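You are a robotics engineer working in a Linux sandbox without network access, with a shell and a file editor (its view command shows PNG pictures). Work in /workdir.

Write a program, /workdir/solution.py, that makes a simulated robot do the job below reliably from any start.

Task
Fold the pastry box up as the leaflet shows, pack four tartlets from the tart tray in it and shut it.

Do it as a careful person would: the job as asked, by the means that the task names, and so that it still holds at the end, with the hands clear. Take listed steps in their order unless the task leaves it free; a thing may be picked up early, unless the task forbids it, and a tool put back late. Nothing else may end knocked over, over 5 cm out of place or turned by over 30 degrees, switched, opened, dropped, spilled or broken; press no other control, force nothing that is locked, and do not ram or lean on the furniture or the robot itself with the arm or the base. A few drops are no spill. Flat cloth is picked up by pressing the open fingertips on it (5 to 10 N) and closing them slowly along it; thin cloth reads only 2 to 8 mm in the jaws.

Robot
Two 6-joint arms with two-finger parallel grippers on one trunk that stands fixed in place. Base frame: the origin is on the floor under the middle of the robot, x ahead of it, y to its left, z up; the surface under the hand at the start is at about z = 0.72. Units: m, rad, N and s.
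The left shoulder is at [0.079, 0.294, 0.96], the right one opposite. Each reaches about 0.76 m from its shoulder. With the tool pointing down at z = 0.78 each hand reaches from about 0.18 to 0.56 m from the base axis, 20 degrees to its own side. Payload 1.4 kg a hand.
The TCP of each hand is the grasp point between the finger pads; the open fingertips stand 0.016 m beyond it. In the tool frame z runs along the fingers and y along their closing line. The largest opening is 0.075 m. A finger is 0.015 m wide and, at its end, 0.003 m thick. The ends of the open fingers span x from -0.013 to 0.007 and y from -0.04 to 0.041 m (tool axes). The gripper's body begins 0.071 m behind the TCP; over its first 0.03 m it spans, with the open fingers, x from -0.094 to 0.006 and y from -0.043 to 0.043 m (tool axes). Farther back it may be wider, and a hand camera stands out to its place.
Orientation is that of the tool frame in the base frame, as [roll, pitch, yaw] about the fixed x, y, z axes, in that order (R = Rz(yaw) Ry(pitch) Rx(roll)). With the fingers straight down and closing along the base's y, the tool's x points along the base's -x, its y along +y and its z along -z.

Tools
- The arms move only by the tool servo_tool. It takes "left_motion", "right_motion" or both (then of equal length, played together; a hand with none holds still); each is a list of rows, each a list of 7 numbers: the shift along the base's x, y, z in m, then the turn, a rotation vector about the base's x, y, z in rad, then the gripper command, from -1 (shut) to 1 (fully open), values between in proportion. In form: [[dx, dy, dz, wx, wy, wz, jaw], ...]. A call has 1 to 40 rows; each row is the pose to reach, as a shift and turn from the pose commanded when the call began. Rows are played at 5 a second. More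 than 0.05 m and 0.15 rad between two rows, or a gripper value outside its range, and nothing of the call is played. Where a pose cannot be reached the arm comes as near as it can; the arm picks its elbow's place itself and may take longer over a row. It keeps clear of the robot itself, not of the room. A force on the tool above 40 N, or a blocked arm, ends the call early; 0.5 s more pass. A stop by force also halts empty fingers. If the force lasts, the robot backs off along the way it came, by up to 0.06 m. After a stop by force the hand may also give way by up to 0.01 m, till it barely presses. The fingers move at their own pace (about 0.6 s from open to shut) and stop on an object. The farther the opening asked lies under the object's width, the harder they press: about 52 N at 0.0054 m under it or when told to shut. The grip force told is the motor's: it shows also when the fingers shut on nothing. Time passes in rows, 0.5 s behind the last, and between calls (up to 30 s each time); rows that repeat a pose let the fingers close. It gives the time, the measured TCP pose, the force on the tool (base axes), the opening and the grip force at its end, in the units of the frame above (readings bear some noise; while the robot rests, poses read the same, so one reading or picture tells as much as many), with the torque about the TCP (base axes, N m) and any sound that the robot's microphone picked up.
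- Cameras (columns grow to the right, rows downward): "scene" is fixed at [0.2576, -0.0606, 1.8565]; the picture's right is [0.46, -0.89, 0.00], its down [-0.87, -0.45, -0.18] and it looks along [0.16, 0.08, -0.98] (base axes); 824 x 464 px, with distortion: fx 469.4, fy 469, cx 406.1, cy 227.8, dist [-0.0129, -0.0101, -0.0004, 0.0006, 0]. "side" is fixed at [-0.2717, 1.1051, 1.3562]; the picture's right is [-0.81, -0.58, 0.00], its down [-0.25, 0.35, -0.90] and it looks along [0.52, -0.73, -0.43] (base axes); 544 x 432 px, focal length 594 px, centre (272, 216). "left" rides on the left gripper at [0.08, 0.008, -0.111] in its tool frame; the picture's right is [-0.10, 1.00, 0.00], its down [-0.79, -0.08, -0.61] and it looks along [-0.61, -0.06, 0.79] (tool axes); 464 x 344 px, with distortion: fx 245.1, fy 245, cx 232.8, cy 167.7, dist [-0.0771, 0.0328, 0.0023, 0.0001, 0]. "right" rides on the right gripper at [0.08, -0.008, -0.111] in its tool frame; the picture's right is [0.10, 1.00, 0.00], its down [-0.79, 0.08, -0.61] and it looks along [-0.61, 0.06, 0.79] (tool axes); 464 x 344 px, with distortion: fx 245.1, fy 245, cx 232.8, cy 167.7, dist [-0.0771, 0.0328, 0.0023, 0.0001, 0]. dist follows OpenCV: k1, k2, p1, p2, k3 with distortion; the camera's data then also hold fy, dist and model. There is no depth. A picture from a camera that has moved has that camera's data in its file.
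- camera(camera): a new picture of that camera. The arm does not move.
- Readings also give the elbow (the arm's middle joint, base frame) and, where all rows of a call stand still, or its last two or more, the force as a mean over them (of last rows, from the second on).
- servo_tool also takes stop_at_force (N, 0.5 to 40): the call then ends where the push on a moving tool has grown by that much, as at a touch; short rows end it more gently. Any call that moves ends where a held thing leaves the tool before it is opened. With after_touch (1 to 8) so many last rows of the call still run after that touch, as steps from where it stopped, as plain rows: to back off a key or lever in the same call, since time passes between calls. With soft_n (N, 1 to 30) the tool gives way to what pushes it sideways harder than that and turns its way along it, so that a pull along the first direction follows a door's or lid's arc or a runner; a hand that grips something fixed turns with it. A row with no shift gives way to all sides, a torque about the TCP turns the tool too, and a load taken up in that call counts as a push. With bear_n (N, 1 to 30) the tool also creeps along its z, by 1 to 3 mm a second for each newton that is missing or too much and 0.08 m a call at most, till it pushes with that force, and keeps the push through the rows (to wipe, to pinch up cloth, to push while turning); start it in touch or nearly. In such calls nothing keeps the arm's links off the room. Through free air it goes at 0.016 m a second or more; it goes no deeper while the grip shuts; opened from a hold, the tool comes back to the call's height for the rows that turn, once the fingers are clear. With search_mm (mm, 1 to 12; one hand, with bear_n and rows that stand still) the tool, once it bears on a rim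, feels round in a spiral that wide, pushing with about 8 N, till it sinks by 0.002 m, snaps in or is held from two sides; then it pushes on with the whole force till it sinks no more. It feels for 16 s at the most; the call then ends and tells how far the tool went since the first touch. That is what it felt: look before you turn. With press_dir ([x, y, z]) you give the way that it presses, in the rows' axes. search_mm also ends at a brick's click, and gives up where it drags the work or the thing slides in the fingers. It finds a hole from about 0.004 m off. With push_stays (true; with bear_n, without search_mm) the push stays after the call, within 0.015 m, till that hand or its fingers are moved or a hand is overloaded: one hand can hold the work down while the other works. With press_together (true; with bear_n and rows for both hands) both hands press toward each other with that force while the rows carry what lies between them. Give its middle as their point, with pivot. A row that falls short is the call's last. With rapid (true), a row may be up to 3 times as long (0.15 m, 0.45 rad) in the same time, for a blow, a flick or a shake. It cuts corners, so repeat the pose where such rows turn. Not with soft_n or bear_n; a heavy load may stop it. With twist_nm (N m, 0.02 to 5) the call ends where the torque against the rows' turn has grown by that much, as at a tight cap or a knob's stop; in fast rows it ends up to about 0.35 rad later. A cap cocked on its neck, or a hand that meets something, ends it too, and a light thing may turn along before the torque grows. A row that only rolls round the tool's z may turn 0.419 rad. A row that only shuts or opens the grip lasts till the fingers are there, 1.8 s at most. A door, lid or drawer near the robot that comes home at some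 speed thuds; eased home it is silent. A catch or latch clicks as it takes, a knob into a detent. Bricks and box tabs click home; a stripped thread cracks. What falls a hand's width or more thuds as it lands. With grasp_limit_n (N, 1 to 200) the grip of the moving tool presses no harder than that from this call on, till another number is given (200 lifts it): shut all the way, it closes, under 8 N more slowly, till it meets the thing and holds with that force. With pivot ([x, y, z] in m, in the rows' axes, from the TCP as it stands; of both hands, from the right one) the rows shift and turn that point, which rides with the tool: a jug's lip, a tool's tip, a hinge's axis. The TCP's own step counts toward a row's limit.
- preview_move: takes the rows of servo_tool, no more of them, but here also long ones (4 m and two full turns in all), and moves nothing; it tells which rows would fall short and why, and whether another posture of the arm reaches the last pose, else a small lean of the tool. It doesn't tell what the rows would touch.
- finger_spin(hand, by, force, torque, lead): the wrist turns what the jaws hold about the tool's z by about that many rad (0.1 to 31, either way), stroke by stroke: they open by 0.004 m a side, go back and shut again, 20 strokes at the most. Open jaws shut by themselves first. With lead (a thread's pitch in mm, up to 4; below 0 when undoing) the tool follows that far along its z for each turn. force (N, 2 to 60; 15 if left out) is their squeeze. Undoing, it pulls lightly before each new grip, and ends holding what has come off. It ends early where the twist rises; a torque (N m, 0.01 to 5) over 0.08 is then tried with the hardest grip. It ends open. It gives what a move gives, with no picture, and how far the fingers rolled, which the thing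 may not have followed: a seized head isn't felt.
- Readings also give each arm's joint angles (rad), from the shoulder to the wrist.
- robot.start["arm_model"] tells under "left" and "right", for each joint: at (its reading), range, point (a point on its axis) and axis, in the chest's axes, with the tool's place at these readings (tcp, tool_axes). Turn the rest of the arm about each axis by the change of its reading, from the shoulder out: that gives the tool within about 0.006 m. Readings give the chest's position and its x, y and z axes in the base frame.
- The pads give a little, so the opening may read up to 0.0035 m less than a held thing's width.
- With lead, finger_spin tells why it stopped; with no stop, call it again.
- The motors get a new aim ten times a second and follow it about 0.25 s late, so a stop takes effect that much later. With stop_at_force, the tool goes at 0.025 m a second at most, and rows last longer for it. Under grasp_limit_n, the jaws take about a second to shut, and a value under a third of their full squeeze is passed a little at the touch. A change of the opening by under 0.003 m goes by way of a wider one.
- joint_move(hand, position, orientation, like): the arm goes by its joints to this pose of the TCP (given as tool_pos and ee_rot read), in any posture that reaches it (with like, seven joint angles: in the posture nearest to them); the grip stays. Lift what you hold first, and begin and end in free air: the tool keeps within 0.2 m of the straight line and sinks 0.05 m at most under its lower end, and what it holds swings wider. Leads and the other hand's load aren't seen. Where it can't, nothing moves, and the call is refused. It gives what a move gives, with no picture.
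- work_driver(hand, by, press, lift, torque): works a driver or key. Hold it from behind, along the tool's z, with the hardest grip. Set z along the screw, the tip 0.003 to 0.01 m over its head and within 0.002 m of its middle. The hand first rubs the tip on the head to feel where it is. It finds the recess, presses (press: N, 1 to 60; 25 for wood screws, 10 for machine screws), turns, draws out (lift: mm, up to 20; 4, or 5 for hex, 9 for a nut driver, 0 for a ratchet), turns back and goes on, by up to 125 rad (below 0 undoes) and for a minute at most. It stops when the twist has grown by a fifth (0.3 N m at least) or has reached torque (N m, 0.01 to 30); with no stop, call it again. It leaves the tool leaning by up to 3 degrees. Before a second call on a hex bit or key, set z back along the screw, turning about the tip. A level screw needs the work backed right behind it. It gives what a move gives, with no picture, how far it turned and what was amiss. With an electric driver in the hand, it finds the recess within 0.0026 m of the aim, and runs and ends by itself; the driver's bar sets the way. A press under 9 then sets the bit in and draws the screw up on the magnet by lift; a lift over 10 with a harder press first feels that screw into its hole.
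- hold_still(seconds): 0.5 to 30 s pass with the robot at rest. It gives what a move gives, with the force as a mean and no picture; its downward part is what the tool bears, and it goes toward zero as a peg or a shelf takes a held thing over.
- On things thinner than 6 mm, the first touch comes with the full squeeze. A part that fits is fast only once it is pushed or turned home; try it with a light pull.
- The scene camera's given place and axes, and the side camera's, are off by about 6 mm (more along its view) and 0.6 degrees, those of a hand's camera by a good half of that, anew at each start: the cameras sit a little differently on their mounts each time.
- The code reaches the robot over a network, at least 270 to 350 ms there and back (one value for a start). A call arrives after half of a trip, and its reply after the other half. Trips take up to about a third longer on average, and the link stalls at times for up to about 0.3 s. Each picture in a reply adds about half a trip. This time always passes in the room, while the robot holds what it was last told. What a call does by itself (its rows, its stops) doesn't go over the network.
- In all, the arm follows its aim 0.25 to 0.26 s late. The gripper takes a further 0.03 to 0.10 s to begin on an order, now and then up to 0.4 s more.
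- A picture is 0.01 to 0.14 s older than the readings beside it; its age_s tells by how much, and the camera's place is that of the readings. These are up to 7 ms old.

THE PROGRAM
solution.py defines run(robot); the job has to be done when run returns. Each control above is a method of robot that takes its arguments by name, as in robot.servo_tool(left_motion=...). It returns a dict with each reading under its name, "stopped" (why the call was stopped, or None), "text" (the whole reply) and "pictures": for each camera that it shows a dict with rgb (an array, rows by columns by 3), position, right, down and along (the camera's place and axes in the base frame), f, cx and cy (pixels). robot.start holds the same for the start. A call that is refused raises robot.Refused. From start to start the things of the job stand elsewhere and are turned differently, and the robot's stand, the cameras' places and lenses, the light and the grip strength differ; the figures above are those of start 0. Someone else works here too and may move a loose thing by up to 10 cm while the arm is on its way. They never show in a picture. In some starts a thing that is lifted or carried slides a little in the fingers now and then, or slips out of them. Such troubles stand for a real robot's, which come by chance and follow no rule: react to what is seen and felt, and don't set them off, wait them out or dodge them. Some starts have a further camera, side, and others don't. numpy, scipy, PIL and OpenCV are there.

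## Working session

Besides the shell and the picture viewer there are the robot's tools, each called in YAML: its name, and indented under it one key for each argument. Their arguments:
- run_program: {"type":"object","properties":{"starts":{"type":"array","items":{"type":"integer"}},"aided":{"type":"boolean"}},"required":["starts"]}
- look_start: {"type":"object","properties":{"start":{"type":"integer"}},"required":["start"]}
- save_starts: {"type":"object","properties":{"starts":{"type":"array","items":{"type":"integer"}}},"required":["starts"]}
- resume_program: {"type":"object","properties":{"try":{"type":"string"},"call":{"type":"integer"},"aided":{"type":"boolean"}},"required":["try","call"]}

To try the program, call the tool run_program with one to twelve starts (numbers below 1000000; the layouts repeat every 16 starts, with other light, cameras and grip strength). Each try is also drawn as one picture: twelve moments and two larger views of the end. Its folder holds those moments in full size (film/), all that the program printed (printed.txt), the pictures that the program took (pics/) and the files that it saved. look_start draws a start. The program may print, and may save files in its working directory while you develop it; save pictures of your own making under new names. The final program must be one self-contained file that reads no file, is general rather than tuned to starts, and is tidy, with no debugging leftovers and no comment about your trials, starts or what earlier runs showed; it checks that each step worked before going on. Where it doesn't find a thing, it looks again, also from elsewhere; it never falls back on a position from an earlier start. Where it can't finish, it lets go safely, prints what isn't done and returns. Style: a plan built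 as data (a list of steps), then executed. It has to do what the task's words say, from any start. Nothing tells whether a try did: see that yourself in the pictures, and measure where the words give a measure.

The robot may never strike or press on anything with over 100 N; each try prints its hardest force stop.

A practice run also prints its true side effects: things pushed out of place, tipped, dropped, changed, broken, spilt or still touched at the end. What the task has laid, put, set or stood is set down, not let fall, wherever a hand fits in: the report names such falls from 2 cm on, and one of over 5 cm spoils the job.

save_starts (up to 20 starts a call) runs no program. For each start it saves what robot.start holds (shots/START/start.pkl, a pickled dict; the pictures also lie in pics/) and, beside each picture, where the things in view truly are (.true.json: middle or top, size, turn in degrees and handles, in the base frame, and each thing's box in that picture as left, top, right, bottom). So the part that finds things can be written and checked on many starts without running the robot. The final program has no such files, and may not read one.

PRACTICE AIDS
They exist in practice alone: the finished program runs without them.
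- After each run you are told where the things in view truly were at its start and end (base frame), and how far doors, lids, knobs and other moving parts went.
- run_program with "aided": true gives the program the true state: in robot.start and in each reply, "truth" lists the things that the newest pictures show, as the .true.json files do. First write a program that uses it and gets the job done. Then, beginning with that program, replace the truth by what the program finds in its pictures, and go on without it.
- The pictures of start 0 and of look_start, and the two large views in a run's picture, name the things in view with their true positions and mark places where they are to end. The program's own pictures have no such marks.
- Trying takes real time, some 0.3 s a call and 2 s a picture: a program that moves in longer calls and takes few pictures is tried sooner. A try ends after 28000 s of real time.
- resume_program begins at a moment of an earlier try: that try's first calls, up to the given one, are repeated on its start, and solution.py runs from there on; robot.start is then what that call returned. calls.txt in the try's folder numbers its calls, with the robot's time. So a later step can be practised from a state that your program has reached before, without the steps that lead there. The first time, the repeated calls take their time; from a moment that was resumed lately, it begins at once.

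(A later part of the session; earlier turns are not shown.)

run_program:
  starts: [34,35,36,37,39,40,42,43,44,45,47,32]
  aided: true

```text
start 34: the program ran to its end; ended at 1168 s after 486 calls; force stops 0; side effects: none; picture: runs/100_start34/film.png
truly, at the start (base frame, m): pastry box middle [0.46, 0.165, 0.721], turned -7.0 degrees; tartlet middle [0.564, -0.1, 0.733], turned 74.0 degrees; pastry box inside top [0.46, 0.167, 0.723], turned -7.0 degrees; tartlet middle [0.418, -0.059, 0.733], turned 120.0 degrees; tartlet middle [0.489, -0.087, 0.733], turned 97.0 degrees; tartlet middle [0.342, -0.047, 0.733], turned 143.0 degrees; pastry box left front ear middle [0.348, 0.072, 0.721], turned to 0.0 degrees (shut 90.0, open 0.0); pastry box left side middle [0.361, 0.177, 0.721], turned to 0.0 degrees (shut 90.0, open 0.0); tart tray middle [0.453, -0.073, 0.724], turned 74.0 degrees; pastry box front wall middle [0.448, 0.061, 0.721], turned to -0.0 degrees (shut 90.0, open 0.0); pastry box wall top middle [0.445, 0.039, 0.721], turned to 0.0 degrees (shut 90.0, open 0.0); pastry box left back ear middle [0.373, 0.281, 0.721], turned to 0.0 degrees (shut 90.0, open 0.0); pastry box inner wall middle [0.442, 0.018, 0.721], turned to 0.0 degrees (shut 90.0, open 0.0); pastry box back wall middle [0.473, 0.27, 0.721], turned to -0.0 degrees (shut 90.0, open 0.0); hopper lid middle [0.41, -0.357, 0.736], turned -90.0 degrees; pastry box right front ear middle [0.547, 0.048, 0.721], turned to 0.0 degrees (shut 90.0, open 0.0)
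truly, at the end (base frame, m): pastry box middle [0.377, 0.177, 0.721], turned 5.0 degrees; tartlet middle [0.565, -0.107, 0.733], turned 81.0 degrees; pastry box inside top [0.377, 0.179, 0.723], turned 5.0 degrees; tartlet middle [0.415, -0.082, 0.733], turned 126.0 degrees; tartlet middle [0.489, -0.103, 0.733], turned 104.0 degrees; tartlet middle [0.339, -0.077, 0.733], turned 149.0 degrees; pastry box lid flap middle [0.356, 0.428, 0.858], turned to -1.1 degrees (shut 90.0, open 0.0); pastry box left lid wing middle [0.285, 0.341, 0.81], turned to 87.6 degrees (shut 90.0, open 0.0); pump valve middle [0.32, -0.457, 0.73], turned -90.0 degrees; pastry box lid middle [0.362, 0.354, 0.797], turned to -1.0 degrees (shut 90.0, open 0.0); seal ring middle [0.395, -0.532, 0.724], turned -90.0 degrees; seal ring middle [0.395, -0.457, 0.724], turned -90.0 degrees; push bar middle [0.302, -0.7, 0.732], turned -90.0 degrees; pastry box right lid wing middle [0.44, 0.354, 0.81], turned to 88.5 degrees (shut 90.0, open 0.0); pump barrel middle [0.48, -0.457, 0.755], turned -90.0 degrees; hopper lid middle [0.41, -0.357, 0.736], turned -90.0 degrees
truly, parts that move: pastry box left front ear turns from 90 (shut) to 0 (open) degrees: 0 at the start, -3.5 to 137.6 on the way, 89.4 at the end; pastry box left side turns from 90 (shut) to 0 (open) degrees: 0 at the start, -0.7 to 136.9 on the way, 88.6 at the end; pastry box front wall turns from 90 (shut) to 0 (open) degrees: -0 at the start, -0 to 93 on the way, 89.2 at the end; pastry box wall top turns from 90 (shut) to 0 (open) degrees: 0 at the start, 0 to 110.8 on the way, 85.9 at the end; pastry box left back ear turns from 90 (shut) to 0 (open) degrees: 0 at the start, -3.4 to 152.4 on the way, 83.6 at the end;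 pastry box inner wall turns from 90 (shut) to 0 (open) degrees: 0 at the start, -0.5 to 109.8 on the way, 93 at the end; pastry box back wall turns from 90 (shut) to 0 (open) degrees: -0 at the start, -1.4 to 70.8 on the way, 40.5 at the end; pastry box right front ear turns from 90 (shut) to 0 (open) degrees: 0 at the start, -22.3 to 143 on the way, 89.5 at the end
Could not fold the lid's flap in: the card is not in the fingers. Not done: fold the lid's flap in; bring the box to the tray; pack four tartlets; shut the lid.

start 35: the program ran to its end; ended at 1230 s after 522 calls; force stops 0; side effects: none; picture: runs/100_start35/film.png
truly, at the start (base frame, m): pastry box middle [0.447, 0.081, 0.721], turned 16.0 degrees; tartlet middle [0.523, -0.269, 0.733], turned -94.0 degrees; pastry box inside top [0.446, 0.083, 0.723], turned 16.0 degrees; tartlet middle [0.658, -0.338, 0.733], turned -48.0 degrees; tartlet middle [0.451, -0.241, 0.733], turned -117.0 degrees; tartlet middle [0.587, -0.31, 0.733], turned -71.0 degrees; pastry box left side middle [0.35, 0.054, 0.721], turned to 0.0 degrees (shut 90.0, open 0.0); pastry box left back ear middle [0.323, 0.155, 0.721], turned to 0.0 degrees (shut 90.0, open 0.0); pastry box left front ear middle [0.379, -0.048, 0.721], turned to 0.0 degrees (shut 90.0, open 0.0); tart tray middle [0.555, -0.29, 0.724], turned -117.0 degrees; hopper lid middle [0.46, -0.507, 0.736], turned -90.0 degrees; pastry box back wall middle [0.418, 0.182, 0.721], turned to -0.0 degrees (shut 90.0, open 0.0); pastry box left lid wing middle [0.303, 0.257, 0.721], turned to 0.0 degrees (shut 90.0, open 0.0); pastry box front wall middle [0.475, -0.02, 0.721], turned to -0.0 degrees (shut 90.0, open 0.0); pastry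 box wall top middle [0.481, -0.041, 0.721], turned to 0.0 degrees (shut 90.0, open 0.0); pastry box inner wall middle [0.487, -0.062, 0.721], turned to 0.0 degrees (shut 90.0, open 0.0)
truly, at the end (base frame, m): pastry box middle [0.377, 0.064, 0.721], turned -2.0 degrees; tartlet middle [0.41, 0.094, 0.732], turned 4.0 degrees; pastry box inside top [0.377, 0.066, 0.723], turned -2.0 degrees; tartlet middle [0.343, 0.104, 0.732], turned -46.0 degrees; tartlet middle [0.408, 0.032, 0.732], turned -54.0 degrees; tartlet middle [0.344, 0.039, 0.732], turned -90.0 degrees; pump valve middle [0.37, -0.607, 0.73], turned -90.0 degrees; dishcloth middle [0.415, 0.652, 0.725]; seal ring middle [0.445, -0.607, 0.724], turned -90.0 degrees; hopper lid middle [0.46, -0.507, 0.736], turned -90.0 degrees; seal ring middle [0.445, -0.682, 0.724], turned -90.0 degrees; pump barrel middle [0.53, -0.607, 0.755], turned -90.0 degrees; push bar middle [0.352, -0.85, 0.732], turned -90.0 degrees; pastry box left back ear middle [0.319, 0.149, 0.74], turned to 89.6 degrees (shut 90.0, open 0.0); cocoa bowl middle [0.432, 0.84, 0.747], turned -90.0 degrees; piston middle [0.605, -0.607, 0.769], turned -90.0 degrees
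truly, parts that move: pastry box left side turns from 90 (shut) to 0 (open) degrees: 0 at the start, -1.1 to 136.9 on the way, 89.6 at the end; pastry box left back ear turns from 90 (shut) to 0 (open) degrees: 0 at the start, -3.4 to 154.4 on the way, 89.6 at the end; pastry box left front ear turns from 90 (shut) to 0 (open) degrees: 0 at the start, -3.5 to 131.1 on the way, 89.4 at the end; pastry box back wall turns from 90 (shut) to 0 (open) degrees: -0 at the start, -4.5 to 90.7 on the way, 86.2 at the end; pastry box left lid wing turns from 90 (shut) to 0 (open) degrees: 0 at the start, 0 to 148.5 on the way, 87.7 at the end; pastry box front wall turns from 90 (shut) to 0 (open) degrees: -0 at the start, -0 to 93 on the way, 89.2 at the end; pastry box wall top turns from 90 (shut) to 0 (open) degrees: 0 at the start, 0 to 101.1 on the way, 83 at the end; pastry box inner wall turns from 90 (shut) to 0 (open) degrees: 0 at the start, 0 to 109.8 on the way, 95.9 at the end

start 36: the program ran to its end; ended at 1240 s after 539 calls; force stops 1, the hardest at 40 N; side effects: none; picture: runs/100_start36/film.png
truly, at the start (base frame, m): pastry box middle [0.38, 0.09, 0.721], turned 29.0 degrees; tartlet middle [0.57, -0.16, 0.733], turned 99.0 degrees; pastry box inside top [0.379, 0.092, 0.723], turned 29.0 degrees; tartlet middle [0.496, -0.181, 0.733], turned 122.0 degrees; tartlet middle [0.42, -0.185, 0.733], turned 145.0 degrees; tartlet middle [0.346, -0.205, 0.733], turned 168.0 degrees; pastry box back wall middle [0.328, 0.182, 0.721], turned to -0.0 degrees (shut 90.0, open 0.0); pastry box left back ear middle [0.242, 0.133, 0.721], turned to 0.0 degrees (shut 90.0, open 0.0); pastry box left side middle [0.293, 0.041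, 0.721], turned to 0.0 degrees (shut 90.0, open 0.0); tart tray middle [0.458, -0.183, 0.724], turned 99.0 degrees; pastry box right back ear middle [0.416, 0.23, 0.721], turned to 0.0 degrees (shut 90.0, open 0.0); pastry box right side middle [0.467, 0.139, 0.721], turned to 0.0 degrees (shut 90.0, open 0.0); pastry box lid middle [0.279, 0.27, 0.721], turned to 0.0 degrees (shut 90.0, open 0.0); pastry box left lid wing middle [0.199, 0.227, 0.721], turned to 0.0 degrees (shut 90.0, open 0.0); pastry box front wall middle [0.431, -0.001, 0.721], turned to -0.0 degrees (shut 90.0, open 0.0); pastry box left front ear middle [0.345, -0.051, 0.721], turned to 0.0 degrees (shut 90.0, open 0.0)
truly, at the end (base frame, m): pastry box middle [0.385, 0.042, 0.721], turned 0.0 degrees; tartlet middle [0.42, 0.079, 0.732], turned 116.0 degrees; pastry box inside top [0.385, 0.044, 0.723], turned 0.0 degrees; tartlet middle [0.355, 0.076, 0.732], turned 130.0 degrees; tartlet middle [0.416, 0.012, 0.732], turned -100.0 degrees; tartlet middle [0.354, 0.012, 0.732], turned -162.0 degrees; pump valve middle [0.27, -0.507, 0.73], turned -90.0 degrees; seal ring middle [0.345, -0.507, 0.724], turned -90.0 degrees; seal ring middle [0.345, -0.582, 0.724], turned -90.0 degrees; pump barrel middle [0.43, -0.507, 0.755], turned -90.0 degrees; hopper lid middle [0.36, -0.407, 0.736], turned -90.0 degrees; push bar middle [0.252, -0.75, 0.732], turned -90.0 degrees; dishcloth middle [0.315, 0.752, 0.725]; piston middle [0.505, -0.507, 0.769], turned -90.0 degrees; piston middle [0.505, -0.582, 0.769], turned -90.0 degrees; jam filler base middle [0.409, -0.75, 0.753], turned -90.0 degrees
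truly, parts that move: pastry box back wall turns from 90 (shut) to 0 (open) degrees: -0 at the start, -2.4 to 90.7 on the way, 86.3 at the end; pastry box left back ear turns from 90 (shut) to 0 (open) degrees: 0 at the start, -7.4 to 157.1 on the way, 89.7 at the end; pastry box left side turns from 90 (shut) to 0 (open) degrees: 0 at the start, -0.2 to 138.9 on the way, 89.5 at the end; pastry box right back ear turns from 90 (shut) to 0 (open) degrees: 0 at the start, -26 to 156 on the way, 89.2 at the end; pastry box right side turns from 90 (shut) to 0 (open) degrees: 0 at the start, -1.4 to 146.4 on the way, 90.4 at the end; pastry box lid turns from 90 (shut) to 0 (open) degrees: 0 at the start, -0.9 to 96 on the way, 96 at the end; pastry box left lid wing turns from 90 (shut) to 0 (open) degrees: 0 at the start, 0 to 149.5 on the way, 87 at the end; pastry box front wall turns from 90 (shut) to 0 (open) degrees: -0 at the start, -0 to 91.2 on the way, 89.2 at the end

start 37: the program ran to its end; ended at 899 s after 368 calls; force stops 0; side effects: none; picture: runs/100_start37/film.png
truly, at the start (base frame, m): pastry box middle [0.329, 0.148, 0.721], turned -15.0 degrees; tartlet middle [0.476, -0.146, 0.733], turned 22.0 degrees; pastry box inside top [0.329, 0.15, 0.723], turned -15.0 degrees; tartlet middle [0.315, -0.308, 0.733], turned -47.0 degrees; tartlet middle [0.365, -0.25, 0.733], turned -24.0 degrees; tartlet middle [0.426, -0.204, 0.733], turned -1.0 degrees; pastry box front wall middle [0.301, 0.047, 0.721], turned to -0.0 degrees (shut 90.0, open 0.0); pastry box wall top middle [0.296, 0.026, 0.721], turned to 0.0 degrees (shut 90.0, open 0.0); pastry box inner wall middle [0.29, 0.005, 0.721], turned to 0.0 degrees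 (shut 90.0, open 0.0); pastry box right front ear middle [0.398, 0.02, 0.721], turned to 0.0 degrees (shut 90.0, open 0.0); pastry box right side middle [0.426, 0.122, 0.721], turned to 0.0 degrees (shut 90.0, open 0.0); pastry box left front ear middle [0.205, 0.072, 0.721], turned to 0.0 degrees (shut 90.0, open 0.0); pastry box left side middle [0.232, 0.175, 0.721], turned to 0.0 degrees (shut 90.0, open 0.0); pastry box back wall middle [0.357, 0.25, 0.721], turned to -0.0 degrees (shut 90.0, open 0.0); pastry box right back ear middle [0.453, 0.223, 0.721], turned to 0.0 degrees (shut 90.0, open 0.0); tart tray middle [0.396, -0.227, 0.724], turned -47.0 degrees
truly, at the end (base frame, m): pastry box middle [0.4, 0.196, 0.721], turned -15.0 degrees; tartlet middle [0.476, -0.146, 0.733], turned 22.0 degrees; pastry box inside top [0.4, 0.198, 0.723], turned -15.0 degrees; tartlet middle [0.315, -0.308, 0.733], turned -47.0 degrees; tartlet middle [0.365, -0.25, 0.733], turned -24.0 degrees; tartlet middle [0.426, -0.204, 0.733], turned -1.0 degrees; pump valve middle [0.22, -0.557, 0.73], turned -90.0 degrees; seal ring middle [0.295, -0.557, 0.724], turned -90.0 degrees; pump barrel middle [0.38, -0.557, 0.755], turned -90.0 degrees; hopper lid middle [0.31, -0.457, 0.736], turned -90.0 degrees; pastry box left lid wing middle [0.365, 0.421, 0.722], turned to 0.1 degrees (shut 90.0, open 0.0); seal ring middle [0.295, -0.632, 0.724], turned -90.0 degrees; dishcloth middle [0.265, 0.702, 0.725]; piston middle [0.455, -0.557, 0.769], turned -90.0 degrees; pastry box lid flap middle [0.477, 0.487, 0.722], turned to 0.0 degrees (shut 90.0, open 0.0); piston middle [0.455, -0.632, 0.769], turned -90.0 degrees
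truly, parts that move: pastry box front wall turns from 90 (shut) to 0 (open) degrees: -0 at the start, -0 to 87.7 on the way, 45.8 at the end; pastry box wall top turns from 90 (shut) to 0 (open) degrees: 0 at the start, 0 to 97.5 on the way, 22.8 at the end; pastry box inner wall turns from 90 (shut) to 0 (open) degrees: 0 at the start, -0.1 to 105.8 on the way, 62 at the end; pastry box right front ear turns from 90 (shut) to 0 (open) degrees: 0 at the start, -25.5 to 140.3 on the way, 74.2 at the end; pastry box right side turns from 90 (shut) to 0 (open) degrees: 0 at the start, -0.3 to 146.8 on the way, 77.3 at the end; pastry box left front ear turns from 90 (shut) to 0 (open) degrees: 0 at the start, -6.8 to 134.7 on the way, 73.1 at the end; pastry box left side turns from 90 (shut) to 0 (open) degrees: 0 at the start, -0.2 to 139.2 on the way, 76 at the end; pastry box back wall turns from 90 (shut) to 0 (open) degrees: -0 at the start, -3.5 to 1.9 on the way, 0.1 at the end
Could not roll the inner wall over the ears and lock it: the tabs did not click. Not done: roll the inner wall over the ears and lock it; raise the back wall; raise the lid; fold the right wing in; fold the left wing in; fold the lid's flap in; bring the box to the tray; pack four tartlets; shut the lid.

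start 39: the program ran to its end; ended at 1320 s after 560 calls; force stops 0; side effects: none; picture: runs/100_start39/film.png
truly, at the start (base frame, m): pastry box middle [0.352, -0.018, 0.721], turned -15.0 degrees; tartlet middle [0.374, -0.299, 0.733], turned 121.0 degrees; pastry box inside top [0.352, -0.016, 0.723], turned -15.0 degrees; tartlet middle [0.521, -0.337, 0.733], turned 75.0 degrees; tartlet middle [0.299, -0.287, 0.733], turned 144.0 degrees; tartlet middle [0.446, -0.326, 0.733], turned 98.0 degrees; pastry box left side middle [0.255, 0.008, 0.721], turned to 0.0 degrees (shut 90.0, open 0.0); pastry box left front ear middle [0.227, -0.094, 0.721], turned to 0.0 degrees (shut 90.0, open 0.0); pastry box front wall middle [0.324, -0.12, 0.721], turned to -0.0 degrees (shut 90.0, open 0.0); pastry box wall top middle [0.318, -0.141, 0.721], turned to 0.0 degrees (shut 90.0, open 0.0); pastry box inner wall middle [0.313, -0.161, 0.721], turned to 0.0 degrees (shut 90.0, open 0.0); pastry box left back ear middle [0.283, 0.109, 0.721], turned to 0.0 degrees (shut 90.0, open 0.0); pastry box back wall middle [0.379, 0.084, 0.721], turned to -0.0 degrees (shut 90.0, open 0.0); pastry box right side middle [0.448, -0.044, 0.721], turned to 0.0 degrees (shut 90.0, open 0.0); tart tray middle [0.41, -0.312, 0.724], turned 75.0 degrees; pastry box right front ear middle [0.42, -0.146, 0.721], turned to 0.0 degrees (shut 90.0, open 0.0)
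truly, at the end (base frame, m): pastry box middle [0.378, 0.066, 0.721], turned 1.0 degrees; tartlet middle [0.412, 0.107, 0.732], turned 116.0 degrees; pastry box inside top [0.378, 0.068, 0.723], turned 1.0 degrees; tartlet middle [0.348, 0.103, 0.732], turned 128.0 degrees; tartlet middle [0.411, 0.035, 0.732], turned -102.0 degrees; tartlet middle [0.347, 0.034, 0.732], turned -137.0 degrees; pump valve middle [0.27, -0.607, 0.73], turned -90.0 degrees; hopper lid middle [0.36, -0.507, 0.736], turned -90.0 degrees; seal ring middle [0.345, -0.607, 0.724], turned -90.0 degrees; dishcloth middle [0.315, 0.652, 0.725]; pump barrel middle [0.43, -0.607, 0.755], turned -90.0 degrees; seal ring middle [0.345, -0.682, 0.724], turned -90.0 degrees; piston middle [0.505, -0.607, 0.769], turned -90.0 degrees; tart tray middle [0.41, -0.312, 0.724], turned 75.0 degrees; piston middle [0.505, -0.682, 0.769], turned -90.0 degrees; cocoa bowl middle [0.332, 0.84, 0.747], turned -90.0 degrees
truly, parts that move: pastry box left side turns from 90 (shut) to 0 (open) degrees: 0 at the start, -0.5 to 136.8 on the way, 89.5 at the end; pastry box left front ear turns from 90 (shut) to 0 (open) degrees: 0 at the start, -3.3 to 133.6 on the way, 89.4 at the end; pastry box front wall turns from 90 (shut) to 0 (open) degrees: -0 at the start, -0 to 92.5 on the way, 89.2 at the end; pastry box wall top turns from 90 (shut) to 0 (open) degrees: 0 at the start, 0 to 95.2 on the way, 82.1 at the end; pastry box inner wall turns from 90 (shut) to 0 (open) degrees: 0 at the start, 0 to 110.8 on the way, 96.7 at the end; pastry box left back ear turns from 90 (shut) to 0 (open) degrees: 0 at the start, -3.4 to 148.7 on the way, 89.7 at the end; pastry box back wall turns from 90 (shut) to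 0 (open) degrees: -0 at the start, -3.6 to 90.7 on the way, 86.2 at the end; pastry box right side turns from 90 (shut) to 0 (open) degrees: 0 at the start, -0.6 to 145.5 on the way, 89.5 at the end

start 40: the program ran to its end; ended at 856 s after 361 calls; force stops 0; side effects: none; picture: runs/100_start40/film.png
truly, at the start (base frame, m): pastry box middle [0.493, 0.166, 0.721], turned 14.0 degrees; tartlet middle [0.482, -0.107, 0.733], turned -77.0 degrees; pastry box inside top [0.492, 0.167, 0.723], turned 14.0 degrees; tartlet middle [0.632, -0.132, 0.733], turned -31.0 degrees; tartlet middle [0.406, -0.102, 0.733], turned -100.0 degrees; tartlet middle [0.556, -0.128, 0.733], turned -54.0 degrees; pastry box left side middle [0.395, 0.142, 0.721], turned to 0.0 degrees (shut 90.0, open 0.0); pastry box left back ear middle [0.371, 0.244, 0.721], turned to 0.0 degrees (shut 90.0, open 0.0); pastry box left front ear middle [0.42, 0.039, 0.721], turned to 0.0 degrees (shut 90.0, open 0.0); pastry box back wall middle [0.468, 0.268, 0.721], turned to -0.0 degrees (shut 90.0, open 0.0); pastry box front wall middle [0.517, 0.063, 0.721], turned to -0.0 degrees (shut 90.0, open 0.0); pastry box left lid wing middle [0.356, 0.347, 0.721], turned to 0.0 degrees (shut 90.0, open 0.0); pastry box wall top middle [0.522, 0.042, 0.721], turned to 0.0 degrees (shut 90.0, open 0.0); pastry box inner wall middle [0.527, 0.021, 0.721], turned to 0.0 degrees (shut 90.0, open 0.0); pastry box lid middle [0.445, 0.365, 0.721], turned to 0.0 degrees (shut 90.0, open 0.0); pastry box right side middle [0.59, 0.189, 0.721], turned to 0.0 degrees (shut 90.0, open 0.0)
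truly, at the end (base frame, m): pastry box middle [0.405, 0.177, 0.722], turned -8.0 degrees; tartlet middle [0.482, -0.107, 0.733], turned -77.0 degrees; pastry box inside top [0.405, 0.178, 0.723], turned -8.0 degrees; tartlet middle [0.632, -0.132, 0.733], turned -31.0 degrees; tartlet middle [0.406, -0.102, 0.733], turned -100.0 degrees; tartlet middle [0.556, -0.128, 0.733], turned -54.0 degrees; pump valve middle [0.37, -0.507, 0.73], turned -90.0 degrees; pastry box left lid wing middle [0.342, 0.395, 0.722], turned to 0.3 degrees (shut 90.0, open 0.0); seal ring middle [0.445, -0.507, 0.724], turned -90.0 degrees; seal ring middle [0.445, -0.582, 0.724], turned -90.0 degrees; pastry box lid flap middle [0.444, 0.475, 0.722], turned to 0.0 degrees (shut 90.0, open 0.0); hopper lid middle [0.46, -0.407, 0.736], turned -90.0 degrees; pastry box lid middle [0.432, 0.38, 0.721], turned to 0.0 degrees (shut 90.0, open 0.0); pump barrel middle [0.53, -0.507, 0.755], turned -90.0 degrees; push bar middle [0.352, -0.75, 0.732], turned -90.0 degrees; pastry box left back ear middle [0.35, 0.273, 0.745], turned to 75.3 degrees (shut 90.0, open 0.0)
truly, parts that move: pastry box left side turns from 90 (shut) to 0 (open) degrees: 0 at the start, -0.9 to 126.1 on the way, 74.3 at the end; pastry box left back ear turns from 90 (shut) to 0 (open) degrees: 0 at the start, 0 to 139.6 on the way, 75.3 at the end; pastry box left front ear turns from 90 (shut) to 0 (open) degrees: 0 at the start, -0.9 to 134.9 on the way, 71.8 at the end; pastry box back wall turns from 90 (shut) to 0 (open) degrees: -0 at the start, -2.1 to 0.9 on the way, -0 at the end; pastry box front wall turns from 90 (shut) to 0 (open) degrees: -0 at the start, -0 to 91.7 on the way, 46.1 at the end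; pastry box left lid wing turns from 90 (shut) to 0 (open) degrees: 0 at the start, 0 to 0.5 on the way, 0.3 at the end; pastry box wall top turns from 90 (shut) to 0 (open) degrees: 0 at the start, 0 to 101.6 on the way, 53 at the end; pastry box inner wall turns from 90 (shut) to 0 (open) degrees: 0 at the start, 0 to 22.8 on the way, 8.4 at the end
Could not roll the inner wall over the ears and lock it: the box does not slide. Not done: roll the inner wall over the ears and lock it; raise the back wall; raise the lid; fold the right wing in; fold the left wing in; fold the lid's flap in; bring the box to the tray; pack four tartlets; shut the lid.

start 42: the program ran to its end; ended at 993 s after 420 calls; force stops 0; side effects: none; picture: runs/100_start42/film.png
truly, at the start (base frame, m): pastry box middle [0.467, 0.17, 0.721], turned -21.0 degrees; tartlet middle [0.509, -0.157, 0.733], turned -117.0 degrees; pastry box inside top [0.468, 0.171, 0.723], turned -21.0 degrees; tartlet middle [0.454, -0.104, 0.733], turned -140.0 degrees; tartlet middle [0.607, -0.273, 0.733], turned -71.0 degrees; tartlet middle [0.552, -0.22, 0.733], turned -94.0 degrees; pump valve middle [0.37, -0.507, 0.73], turned -90.0 degrees; seal ring middle [0.445, -0.582, 0.724], turned -90.0 degrees; seal ring middle [0.445, -0.507, 0.724], turned -90.0 degrees; pastry box left front ear middle [0.336, 0.106, 0.721], turned to 0.0 degrees (shut 90.0, open 0.0); push bar middle [0.352, -0.75, 0.732], turned -90.0 degrees; pastry box inner wall middle [0.414, 0.031, 0.721], turned to 0.0 degrees (shut 90.0, open 0.0); pastry box wall top middle [0.422, 0.051, 0.721], turned to 0.0 degrees (shut 90.0, open 0.0); pump barrel middle [0.53, -0.507, 0.755], turned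 -90.0 degrees; hopper lid middle [0.46, -0.407, 0.736], turned -90.0 degrees; pastry box front wall middle [0.43, 0.071, 0.721], turned to -0.0 degrees (shut 90.0, open 0.0)
truly, at the end (base frame, m): pastry box middle [0.394, 0.175, 0.721], turned 5.0 degrees; tartlet middle [0.511, -0.161, 0.733], turned -117.0 degrees; pastry box inside top [0.394, 0.177, 0.723], turned 5.0 degrees; tartlet middle [0.456, -0.108, 0.733], turned -140.0 degrees; tartlet middle [0.609, -0.277, 0.733], turned -71.0 degrees; tartlet middle [0.554, -0.224, 0.733], turned -94.0 degrees; pastry box lid flap middle [0.372, 0.411, 0.874], turned to -1.2 degrees (shut 90.0, open 0.0); pastry box left lid wing middle [0.288, 0.339, 0.807], turned to 0.2 degrees (shut 90.0, open 0.0); pump valve middle [0.37, -0.507, 0.73], turned -90.0 degrees; pastry box lid middle [0.378, 0.345, 0.805], turned to 5.9 degrees (shut 90.0, open 0.0); seal ring middle [0.445, -0.507, 0.724], turned -90.0 degrees; seal ring middle [0.445, -0.582, 0.724], turned -90.0 degrees; pastry box right lid wing middle [0.456, 0.344, 0.816], turned to 87.4 degrees (shut 90.0, open 0.0); hopper lid middle [0.46, -0.407, 0.736], turned -90.0 degrees; push bar middle [0.352, -0.75, 0.732], turned -90.0 degrees; pump barrel middle [0.53, -0.507, 0.755], turned -90.0 degrees
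truly, parts that move: pastry box left front ear turns from 90 (shut) to 0 (open) degrees: 0 at the start, -1.9 to 134.1 on the way, 89.4 at the end; pastry box inner wall turns from 90 (shut) to 0 (open) degrees: 0 at the start, 0 to 109.1 on the way, 92.5 at the end; pastry box wall top turns from 90 (shut) to 0 (open) degrees: 0 at the start, -0.2 to 115.9 on the way, 86.3 at the end; pastry box front wall turns from 90 (shut) to 0 (open) degrees: -0 at the start, -0 to 91.2 on the way, 89.2 at the end; pastry box left lid wing turns from 90 (shut) to 0 (open) degrees: 0 at the start, 0 to 0.3 on the way, 0.2 at the end; pastry box left back ear turns from 90 (shut) to 0 (open) degrees: 0 at the start, -1.4 to 156.8 on the way, 83.6 at the end; pastry box right side turns from 90 (shut) to 0 (open) degrees: 0 at the start, -0.3 to 146.1 on the way, 91.8 at the end; pastry box back wall turns from 90 (shut) to 0 (open) degrees: -0 at the start, -1.3 to 69.9 on the way, 40.7 at the end
Could not fold the left wing in: the left hand did not get to its place. Not done: fold the left wing in; fold the lid's flap in; bring the box to the tray; pack four tartlets; shut the lid.

start 43: the program ran to its end; ended at 1196 s after 519 calls; force stops 0; side effects: none; picture: runs/100_start43/film.png
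truly, at the start (base frame, m): pastry box middle [0.33, 0.072, 0.721], turned 11.0 degrees; tartlet middle [0.473, -0.216, 0.733], turned 132.0 degrees; pastry box inside top [0.329, 0.074, 0.723], turned 11.0 degrees; tartlet middle [0.423, -0.273, 0.733], turned 155.0 degrees; tartlet middle [0.31, -0.375, 0.733], turned -159.0 degrees; tartlet middle [0.361, -0.318, 0.733], turned 178.0 degrees; pastry box left side middle [0.231, 0.053, 0.721], turned to 0.0 degrees (shut 90.0, open 0.0); pastry box left front ear middle [0.251, -0.051, 0.721], turned to 0.0 degrees (shut 90.0, open 0.0); pastry box front wall middle [0.349, -0.031, 0.721], turned to -0.0 degrees (shut 90.0, open 0.0); pastry box wall top middle [0.353, -0.053, 0.721], turned to 0.0 degrees (shut 90.0, open 0.0); pastry box inner wall middle [0.357, -0.074, 0.721], turned to 0.0 degrees (shut 90.0, open 0.0); pastry box left back ear middle [0.212, 0.156, 0.721], turned to 0.0 degrees (shut 90.0, open 0.0); pastry box back wall middle [0.31, 0.175, 0.721], turned to -0.0 degrees (shut 90.0, open 0.0); pastry box right side middle [0.428, 0.091, 0.721], turned to 0.0 degrees (shut 90.0, open 0.0); pastry box right front ear middle [0.447, -0.014, 0.721], turned to 0.0 degrees (shut 90.0, open 0.0); pastry box right back ear middle [0.408, 0.193, 0.721], turned to 0.0 degrees (shut 90.0, open 0.0)
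truly, at the end (base frame, m): pastry box middle [0.382, 0.054, 0.721], turned -1.0 degrees; tartlet middle [0.415, 0.091, 0.732], turned 155.0 degrees; pastry box inside top [0.382, 0.056, 0.723], turned -1.0 degrees; tartlet middle [0.351, 0.092, 0.732], turned 175.0 degrees; tartlet middle [0.417, 0.024, 0.732], turned -135.0 degrees; tartlet middle [0.35, 0.025, 0.732], turned -94.0 degrees; pump valve middle [0.27, -0.607, 0.73], turned -90.0 degrees; hopper lid middle [0.36, -0.507, 0.736], turned -90.0 degrees; seal ring middle [0.345, -0.607, 0.724], turned -90.0 degrees; dishcloth middle [0.315, 0.652, 0.725]; pump barrel middle [0.43, -0.607, 0.755], turned -90.0 degrees; seal ring middle [0.345, -0.682, 0.724], turned -90.0 degrees; piston middle [0.505, -0.607, 0.769], turned -90.0 degrees; tart tray middle [0.392, -0.296, 0.724], turned 132.0 degrees; piston middle [0.505, -0.682, 0.769], turned -90.0 degrees; push bar middle [0.252, -0.85, 0.732], turned -90.0 degrees
truly, parts that move: pastry box left side turns from 90 (shut) to 0 (open) degrees: 0 at the start, -0.6 to 140.4 on the way, 89.6 at the end; pastry box left front ear turns from 90 (shut) to 0 (open) degrees: 0 at the start, -9 to 128.8 on the way, 89.4 at the end; pastry box front wall turns from 90 (shut) to 0 (open) degrees: -0 at the start, -0 to 90.9 on the way, 89.2 at the end; pastry box wall top turns from 90 (shut) to 0 (open) degrees: 0 at the start, 0 to 103.3 on the way, 82 at the end; pastry box inner wall turns from 90 (shut) to 0 (open) degrees: 0 at the start, -2.6 to 111.2 on the way, 96.8 at the end; pastry box left back ear turns from 90 (shut) to 0 (open) degrees: 0 at the start, -11.5 to 151.2 on the way, 89.7 at the end; pastry box back wall turns from 90 (shut)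 to 0 (open) degrees: -0 at the start, -8.6 to 90.7 on the way, 86.2 at the end; pastry box right side turns from 90 (shut) to 0 (open) degrees: 0 at the start, -0.3 to 145.4 on the way, 90.2 at the end

start 44: the program ran to its end; ended at 1230 s after 509 calls; force stops 0; side effects: none; picture: runs/100_start44/film.png
truly, at the start (base frame, m): pastry box middle [0.453, 0.164, 0.721], turned -11.0 degrees; tartlet middle [0.394, -0.118, 0.733], turned -97.0 degrees; pastry box inside top [0.453, 0.165, 0.723], turned -11.0 degrees; tartlet middle [0.622, -0.139, 0.733], turned -28.0 degrees; tartlet middle [0.545, -0.137, 0.733], turned -51.0 degrees; tartlet middle [0.471, -0.12, 0.733], turned -74.0 degrees; pastry box left front ear middle [0.334, 0.079, 0.721], turned to 0.0 degrees (shut 90.0, open 0.0); pastry box left side middle [0.354, 0.183, 0.721], turned to 0.0 degrees (shut 90.0, open 0.0); pastry box front wall middle [0.432, 0.06, 0.721], turned to -0.0 degrees (shut 90.0, open 0.0); pastry box wall top middle [0.428, 0.039, 0.721], turned to 0.0 degrees (shut 90.0, open 0.0); pastry box inner wall middle [0.423, 0.018, 0.721], turned to 0.0 degrees (shut 90.0, open 0.0); pastry box right front ear middle [0.53, 0.04, 0.721], turned to 0.0 degrees (shut 90.0, open 0.0); pastry box left back ear middle [0.375, 0.286, 0.721], turned to 0.0 degrees (shut 90.0, open 0.0); pastry box right side middle [0.551, 0.144, 0.721], turned to 0.0 degrees (shut 90.0, open 0.0); pastry box back wall middle [0.473, 0.267, 0.721], turned to -0.0 degrees (shut 90.0, open 0.0); tart tray middle [0.508, -0.129, 0.724], turned -97.0 degrees
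truly, at the end (base frame, m): pastry box middle [0.38, 0.065, 0.721], turned 0.0 degrees; tartlet middle [0.42, 0.107, 0.732], turned -8.0 degrees; pastry box inside top [0.38, 0.067, 0.723], turned 0.0 degrees; tartlet middle [0.351, 0.102, 0.732], turned -44.0 degrees; tartlet middle [0.412, 0.034, 0.732], turned 37.0 degrees; tartlet middle [0.349, 0.034, 0.732], turned -89.0 degrees; pump valve middle [0.32, -0.507, 0.73], turned -90.0 degrees; seal ring middle [0.395, -0.507, 0.724], turned -90.0 degrees; seal ring middle [0.395, -0.582, 0.724], turned -90.0 degrees; hopper lid middle [0.41, -0.407, 0.736], turned -90.0 degrees; pump barrel middle [0.48, -0.507, 0.755], turned -90.0 degrees; push bar middle [0.302, -0.75, 0.732], turned -90.0 degrees; dishcloth middle [0.365, 0.752, 0.725]; piston middle [0.555, -0.507, 0.769], turned -90.0 degrees; piston middle [0.555, -0.582, 0.769], turned -90.0 degrees; jam filler base middle [0.459, -0.75, 0.753], turned -90.0 degrees
truly, parts that move: pastry box left front ear turns from 90 (shut) to 0 (open) degrees: 0 at the start, -3.9 to 132.7 on the way, 89.4 at the end; pastry box left side turns from 90 (shut) to 0 (open) degrees: 0 at the start, -1.3 to 137.2 on the way, 89.5 at the end; pastry box front wall turns from 90 (shut) to 0 (open) degrees: -0 at the start, -0 to 91.2 on the way, 89.2 at the end; pastry box wall top turns from 90 (shut) to 0 (open) degrees: 0 at the start, 0 to 97.7 on the way, 84.6 at the end; pastry box inner wall turns from 90 (shut) to 0 (open) degrees: 0 at the start, 0 to 111.4 on the way, 94.3 at the end; pastry box right front ear turns from 90 (shut) to 0 (open) degrees: 0 at the start, -24.9 to 140.1 on the way, 89.5 at the end; pastry box left back ear turns from 90 (shut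) to 0 (open) degrees: 0 at the start, -3.9 to 155.7 on the way, 89.6 at the end; pastry box right side turns from 90 (shut) to 0 (open) degrees: 0 at the start, -0.2 to 146.6 on the way, 90.3 at the end

start 45: the program ran to its end; ended at 1052 s after 414 calls; force stops 0; side effects: none; picture: runs/100_start45/film.png
truly, at the start (base frame, m): pastry box middle [0.431, 0.116, 0.721], turned -174.0 degrees; tartlet middle [0.642, -0.248, 0.733], turned -40.0 degrees; pastry box inside top [0.431, 0.114, 0.723], turned -174.0 degrees; tartlet middle [0.49, -0.259, 0.733], turned -86.0 degrees; tartlet middle [0.717, -0.235, 0.733], turned -17.0 degrees; tartlet middle [0.566, -0.246, 0.733], turned -63.0 degrees; pastry box right lid wing middle [0.362, -0.1, 0.721], turned to 0.0 degrees (shut 90.0, open 0.0); pastry box lid flap middle [0.461, -0.184, 0.721], turned to 0.0 degrees (shut 90.0, open 0.0); pastry box lid middle [0.452, -0.088, 0.721], turned to 0.0 degrees (shut 90.0, open 0.0); pastry box right side middle [0.332, 0.106, 0.721], turned to 0.0 degrees (shut 90.0, open 0.0); pastry box right back ear middle [0.342, 0.002, 0.721], turned to 0.0 degrees (shut 90.0, open 0.0); pastry box right front ear middle [0.321, 0.211, 0.721], turned to 0.0 degrees (shut 90.0, open 0.0); pastry box left lid wing middle [0.543, -0.082, 0.721], turned to 0.0 degrees (shut 90.0, open 0.0); pastry box back wall middle [0.442, 0.011, 0.721], turned to -0.0 degrees (shut 90.0, open 0.0); tart tray middle [0.604, -0.247, 0.724], turned -86.0 degrees; pastry box front wall middle [0.421, 0.221, 0.721], turned to -0.0 degrees (shut 90.0, open 0.0)
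truly, at the end (base frame, m): pastry box middle [0.408, 0.151, 0.722], turned 0.0 degrees; tartlet middle [0.642, -0.248, 0.733], turned -40.0 degrees; pastry box inside top [0.408, 0.153, 0.724], turned 0.0 degrees; tartlet middle [0.49, -0.259, 0.733], turned -86.0 degrees; tartlet middle [0.717, -0.235, 0.733], turned -17.0 degrees; tartlet middle [0.566, -0.246, 0.733], turned -63.0 degrees; pump valve middle [0.32, -0.607, 0.73], turned -90.0 degrees; hopper lid middle [0.41, -0.507, 0.736], turned -90.0 degrees; dishcloth middle [0.365, 0.652, 0.725]; seal ring middle [0.395, -0.607, 0.724], turned -90.0 degrees; pastry box lid flap middle [0.407, 0.452, 0.722], turned to 0.0 degrees (shut 90.0, open 0.0); pastry box left lid wing middle [0.316, 0.358, 0.722], turned to 0.4 degrees (shut 90.0, open 0.0); seal ring middle [0.395, -0.682, 0.724], turned -90.0 degrees; pump barrel middle [0.48, -0.607, 0.755], turned -90.0 degrees; pastry box lid middle [0.407, 0.356, 0.722], turned to 2.5 degrees (shut 90.0, open 0.0); pastry box left back ear middle [0.338, 0.237, 0.748], turned to 81.3 degrees (shut 90.0, open 0.0)
truly, parts that move: pastry box right lid wing turns from 90 (shut) to 0 (open) degrees: 0 at the start, 0 to 1.3 on the way, 1.2 at the end; pastry box lid flap turns from 90 (shut) to 0 (open) degrees: 0 at the start, 0 to 0.1 on the way, 0 at the end; pastry box lid turns from 90 (shut) to 0 (open) degrees: 0 at the start, -0.4 to 2.5 on the way, 2.5 at the end; pastry box right side turns from 90 (shut) to 0 (open) degrees: 0 at the start, -2.1 to 146.2 on the way, 72.1 at the end; pastry box right back ear turns from 90 (shut) to 0 (open) degrees: 0 at the start, -27.2 to 158.2 on the way, 81.3 at the end; pastry box right front ear turns from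 90 (shut) to 0 (open) degrees: 0 at the start, -23.7 to 142 on the way, 72.2 at the end; pastry box left lid wing turns from 90 (shut) to 0 (open) degrees: 0 at the start, 0 to 0.6 on the way, 0.4 at the end; pastry box back wall turns from 90 (shut) to 0 (open) degrees: -0 at the start, -5.7 to 1.3 on the way, -1.4 at the end
Could not roll the inner wall over the ears and lock it: the tabs did not click. Not done: roll the inner wall over the ears and lock it; raise the back wall; raise the lid; fold the right wing in; fold the left wing in; fold the lid's flap in; bring the box to the tray; pack four tartlets; shut the lid.

start 47: the program ran to its end; ended at 1156 s after 500 calls; force stops 0; side effects: none; picture: runs/100_start47/film.png
truly, at the start (base frame, m): pastry box middle [0.449, 0.165, 0.721], turned -23.0 degrees; tartlet middle [0.537, -0.273, 0.733], turned -54.0 degrees; pastry box inside top [0.45, 0.166, 0.723], turned -23.0 degrees; tartlet middle [0.464, -0.252, 0.733], turned -77.0 degrees; tartlet middle [0.387, -0.247, 0.733], turned -100.0 degrees; tartlet middle [0.613, -0.278, 0.733], turned -31.0 degrees; pastry box left front ear middle [0.316, 0.105, 0.721], turned to 0.0 degrees (shut 90.0, open 0.0); pastry box inner wall middle [0.392, 0.027, 0.721], turned to 0.0 degrees (shut 90.0, open 0.0); pastry box wall top middle [0.4, 0.047, 0.721], turned to 0.0 degrees (shut 90.0, open 0.0); pastry box front wall middle [0.409, 0.067, 0.721], turned to -0.0 degrees (shut 90.0, open 0.0); tart tray middle [0.5, -0.262, 0.724], turned -100.0 degrees; pastry box left side middle [0.357, 0.203, 0.721], turned to 0.0 degrees (shut 90.0, open 0.0); pastry box right front ear middle [0.501, 0.028, 0.721], turned to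 0.0 degrees (shut 90.0, open 0.0); hopper lid middle [0.46, -0.507, 0.736], turned -90.0 degrees; pastry box right side middle [0.542, 0.126, 0.721], turned to 0.0 degrees (shut 90.0, open 0.0); pastry box left back ear middle [0.397, 0.299, 0.721], turned to 0.0 degrees (shut 90.0, open 0.0)
truly, at the end (base frame, m): pastry box middle [0.386, 0.07, 0.721], turned 1.0 degrees; tartlet middle [0.419, 0.109, 0.732], turned 2.0 degrees; pastry box inside top [0.386, 0.071, 0.723], turned 1.0 degrees; tartlet middle [0.355, 0.104, 0.732], turned -32.0 degrees; tartlet middle [0.418, 0.041, 0.732], turned 52.0 degrees; tartlet middle [0.354, 0.041, 0.732], turned -57.0 degrees; pump valve middle [0.37, -0.607, 0.73], turned -90.0 degrees; dishcloth middle [0.415, 0.652, 0.725]; hopper lid middle [0.46, -0.507, 0.736], turned -90.0 degrees; seal ring middle [0.445, -0.607, 0.724], turned -90.0 degrees; seal ring middle [0.445, -0.682, 0.724], turned -90.0 degrees; pump barrel middle [0.53, -0.607, 0.755], turned -90.0 degrees; push bar middle [0.352, -0.85, 0.732], turned -90.0 degrees; piston middle [0.605, -0.607, 0.769], turned -90.0 degrees; cocoa bowl middle [0.432, 0.84, 0.747], turned -90.0 degrees; pastry box left back ear middle [0.325, 0.152, 0.74], turned to 89.5 degrees (shut 90.0, open 0.0)
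truly, parts that move: pastry box left front ear turns from 90 (shut) to 0 (open) degrees: 0 at the start, -1.8 to 131.9 on the way, 89.4 at the end; pastry box inner wall turns from 90 (shut) to 0 (open) degrees: 0 at the start, 0 to 111 on the way, 95.9 at the end; pastry box wall top turns from 90 (shut) to 0 (open) degrees: 0 at the start, 0 to 100.5 on the way, 82.9 at the end; pastry box front wall turns from 90 (shut) to 0 (open) degrees: -0 at the start, -0 to 92.8 on the way, 89.2 at the end; pastry box left side turns from 90 (shut) to 0 (open) degrees: 0 at the start, -0.1 to 135.5 on the way, 89.4 at the end; pastry box right front ear turns from 90 (shut) to 0 (open) degrees: 0 at the start, -24.2 to 145.2 on the way, 89.4 at the end; pastry box right side turns from 90 (shut) to 0 (open) degrees: 0 at the start, -0.3 to 146.4 on the way, 89 at the end; pastry box left back ear turns from 90 (shut) to 0 (open) degrees: 0 at the start, -0.6 to 151.3 on the way, 89.5 at the end

start 32: the program ran to its end; ended at 1416 s after 607 calls; force stops 0; side effects: none; picture: runs/100_start32/film.png
truly, at the start (base frame, m): pastry box middle [0.398, 0.245, 0.721], turned 11.0 degrees; tartlet middle [0.358, -0.016, 0.733], turned -123.0 degrees; pastry box inside top [0.397, 0.246, 0.723], turned 11.0 degrees; tartlet middle [0.554, -0.133, 0.733], turned -54.0 degrees; tartlet middle [0.427, -0.051, 0.733], turned -100.0 degrees; tartlet middle [0.486, -0.098, 0.733], turned -77.0 degrees; seal ring middle [0.395, -0.482, 0.724], turned -90.0 degrees; pastry box left front ear middle [0.32, 0.122, 0.721], turned to 0.0 degrees (shut 90.0, open 0.0); pastry box left side middle [0.299, 0.226, 0.721], turned to 0.0 degrees (shut 90.0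, open 0.0); pastry box front wall middle [0.418, 0.141, 0.721], turned to -0.0 degrees (shut 90.0, open 0.0); pump valve middle [0.32, -0.407, 0.73], turned -90.0 degrees; pastry box wall top middle [0.422, 0.12, 0.721], turned to 0.0 degrees (shut 90.0, open 0.0); seal ring middle [0.395, -0.407, 0.724], turned -90.0 degrees; pastry box inner wall middle [0.426, 0.099, 0.721], turned to 0.0 degrees (shut 90.0, open 0.0); pump barrel middle [0.48, -0.407, 0.755], turned -90.0 degrees; push bar middle [0.302, -0.65, 0.732], turned -90.0 degrees
truly, at the end (base frame, m): pastry box middle [0.358, 0.128, 0.721], turned 1.0 degrees; tartlet middle [0.395, 0.17, 0.732], turned -23.0 degrees; pastry box inside top [0.358, 0.13, 0.723], turned 1.0 degrees; tartlet middle [0.329, 0.168, 0.732], turned -76.0 degrees; tartlet middle [0.395, 0.099, 0.732], turned -89.0 degrees; tartlet middle [0.326, 0.099, 0.732], turned -115.0 degrees; pump valve middle [0.32, -0.407, 0.73], turned -90.0 degrees; push bar middle [0.302, -0.65, 0.732], turned -90.0 degrees; seal ring middle [0.395, -0.482, 0.724], turned -90.0 degrees; seal ring middle [0.395, -0.407, 0.724], turned -90.0 degrees; pump barrel middle [0.48, -0.407, 0.755], turned -90.0 degrees; jam filler base middle [0.459, -0.65, 0.753], turned -90.0 degrees; hopper lid middle [0.41, -0.307, 0.736], turned -90.0 degrees; piston middle [0.555, -0.482, 0.769], turned -90.0 degrees; piston middle [0.555, -0.407, 0.769], turned -90.0 degrees; pastry box left back ear middle [0.297, 0.211, 0.74], turned to 89.5 degrees (shut 90.0, open 0.0)
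truly, parts that move: pastry box left front ear turns from 90 (shut) to 0 (open) degrees: 0 at the start, -2.7 to 136.3 on the way, 89.4 at the end; pastry box left side turns from 90 (shut) to 0 (open) degrees: 0 at the start, -1.6 to 136.3 on the way, 89.5 at the end; pastry box front wall turns from 90 (shut) to 0 (open) degrees: -0 at the start, -0 to 92.6 on the way, 89.2 at the end; pastry box wall top turns from 90 (shut) to 0 (open) degrees: 0 at the start, -0.1 to 101.9 on the way, 85.6 at the end; pastry box inner wall turns from 90 (shut) to 0 (open) degrees: 0 at the start, -0.1 to 110.3 on the way, 93.3 at the end; pastry box lid flap turns from 90 (shut) to 0 (open) degrees: 0 at the start, -5.6 to 106.2 on the way, 83.4 at the end; pastry box left lid wing turns from 90 (shut) to 0 (open) degrees: 0 at the start, 0 to 148.3 on the way, 87.6 at the end; pastry box lid turns from 90 (shut) to 0 (open) degrees: 0 at the start, -3.9 to 95.8 on the way, 95.8 at the end
```

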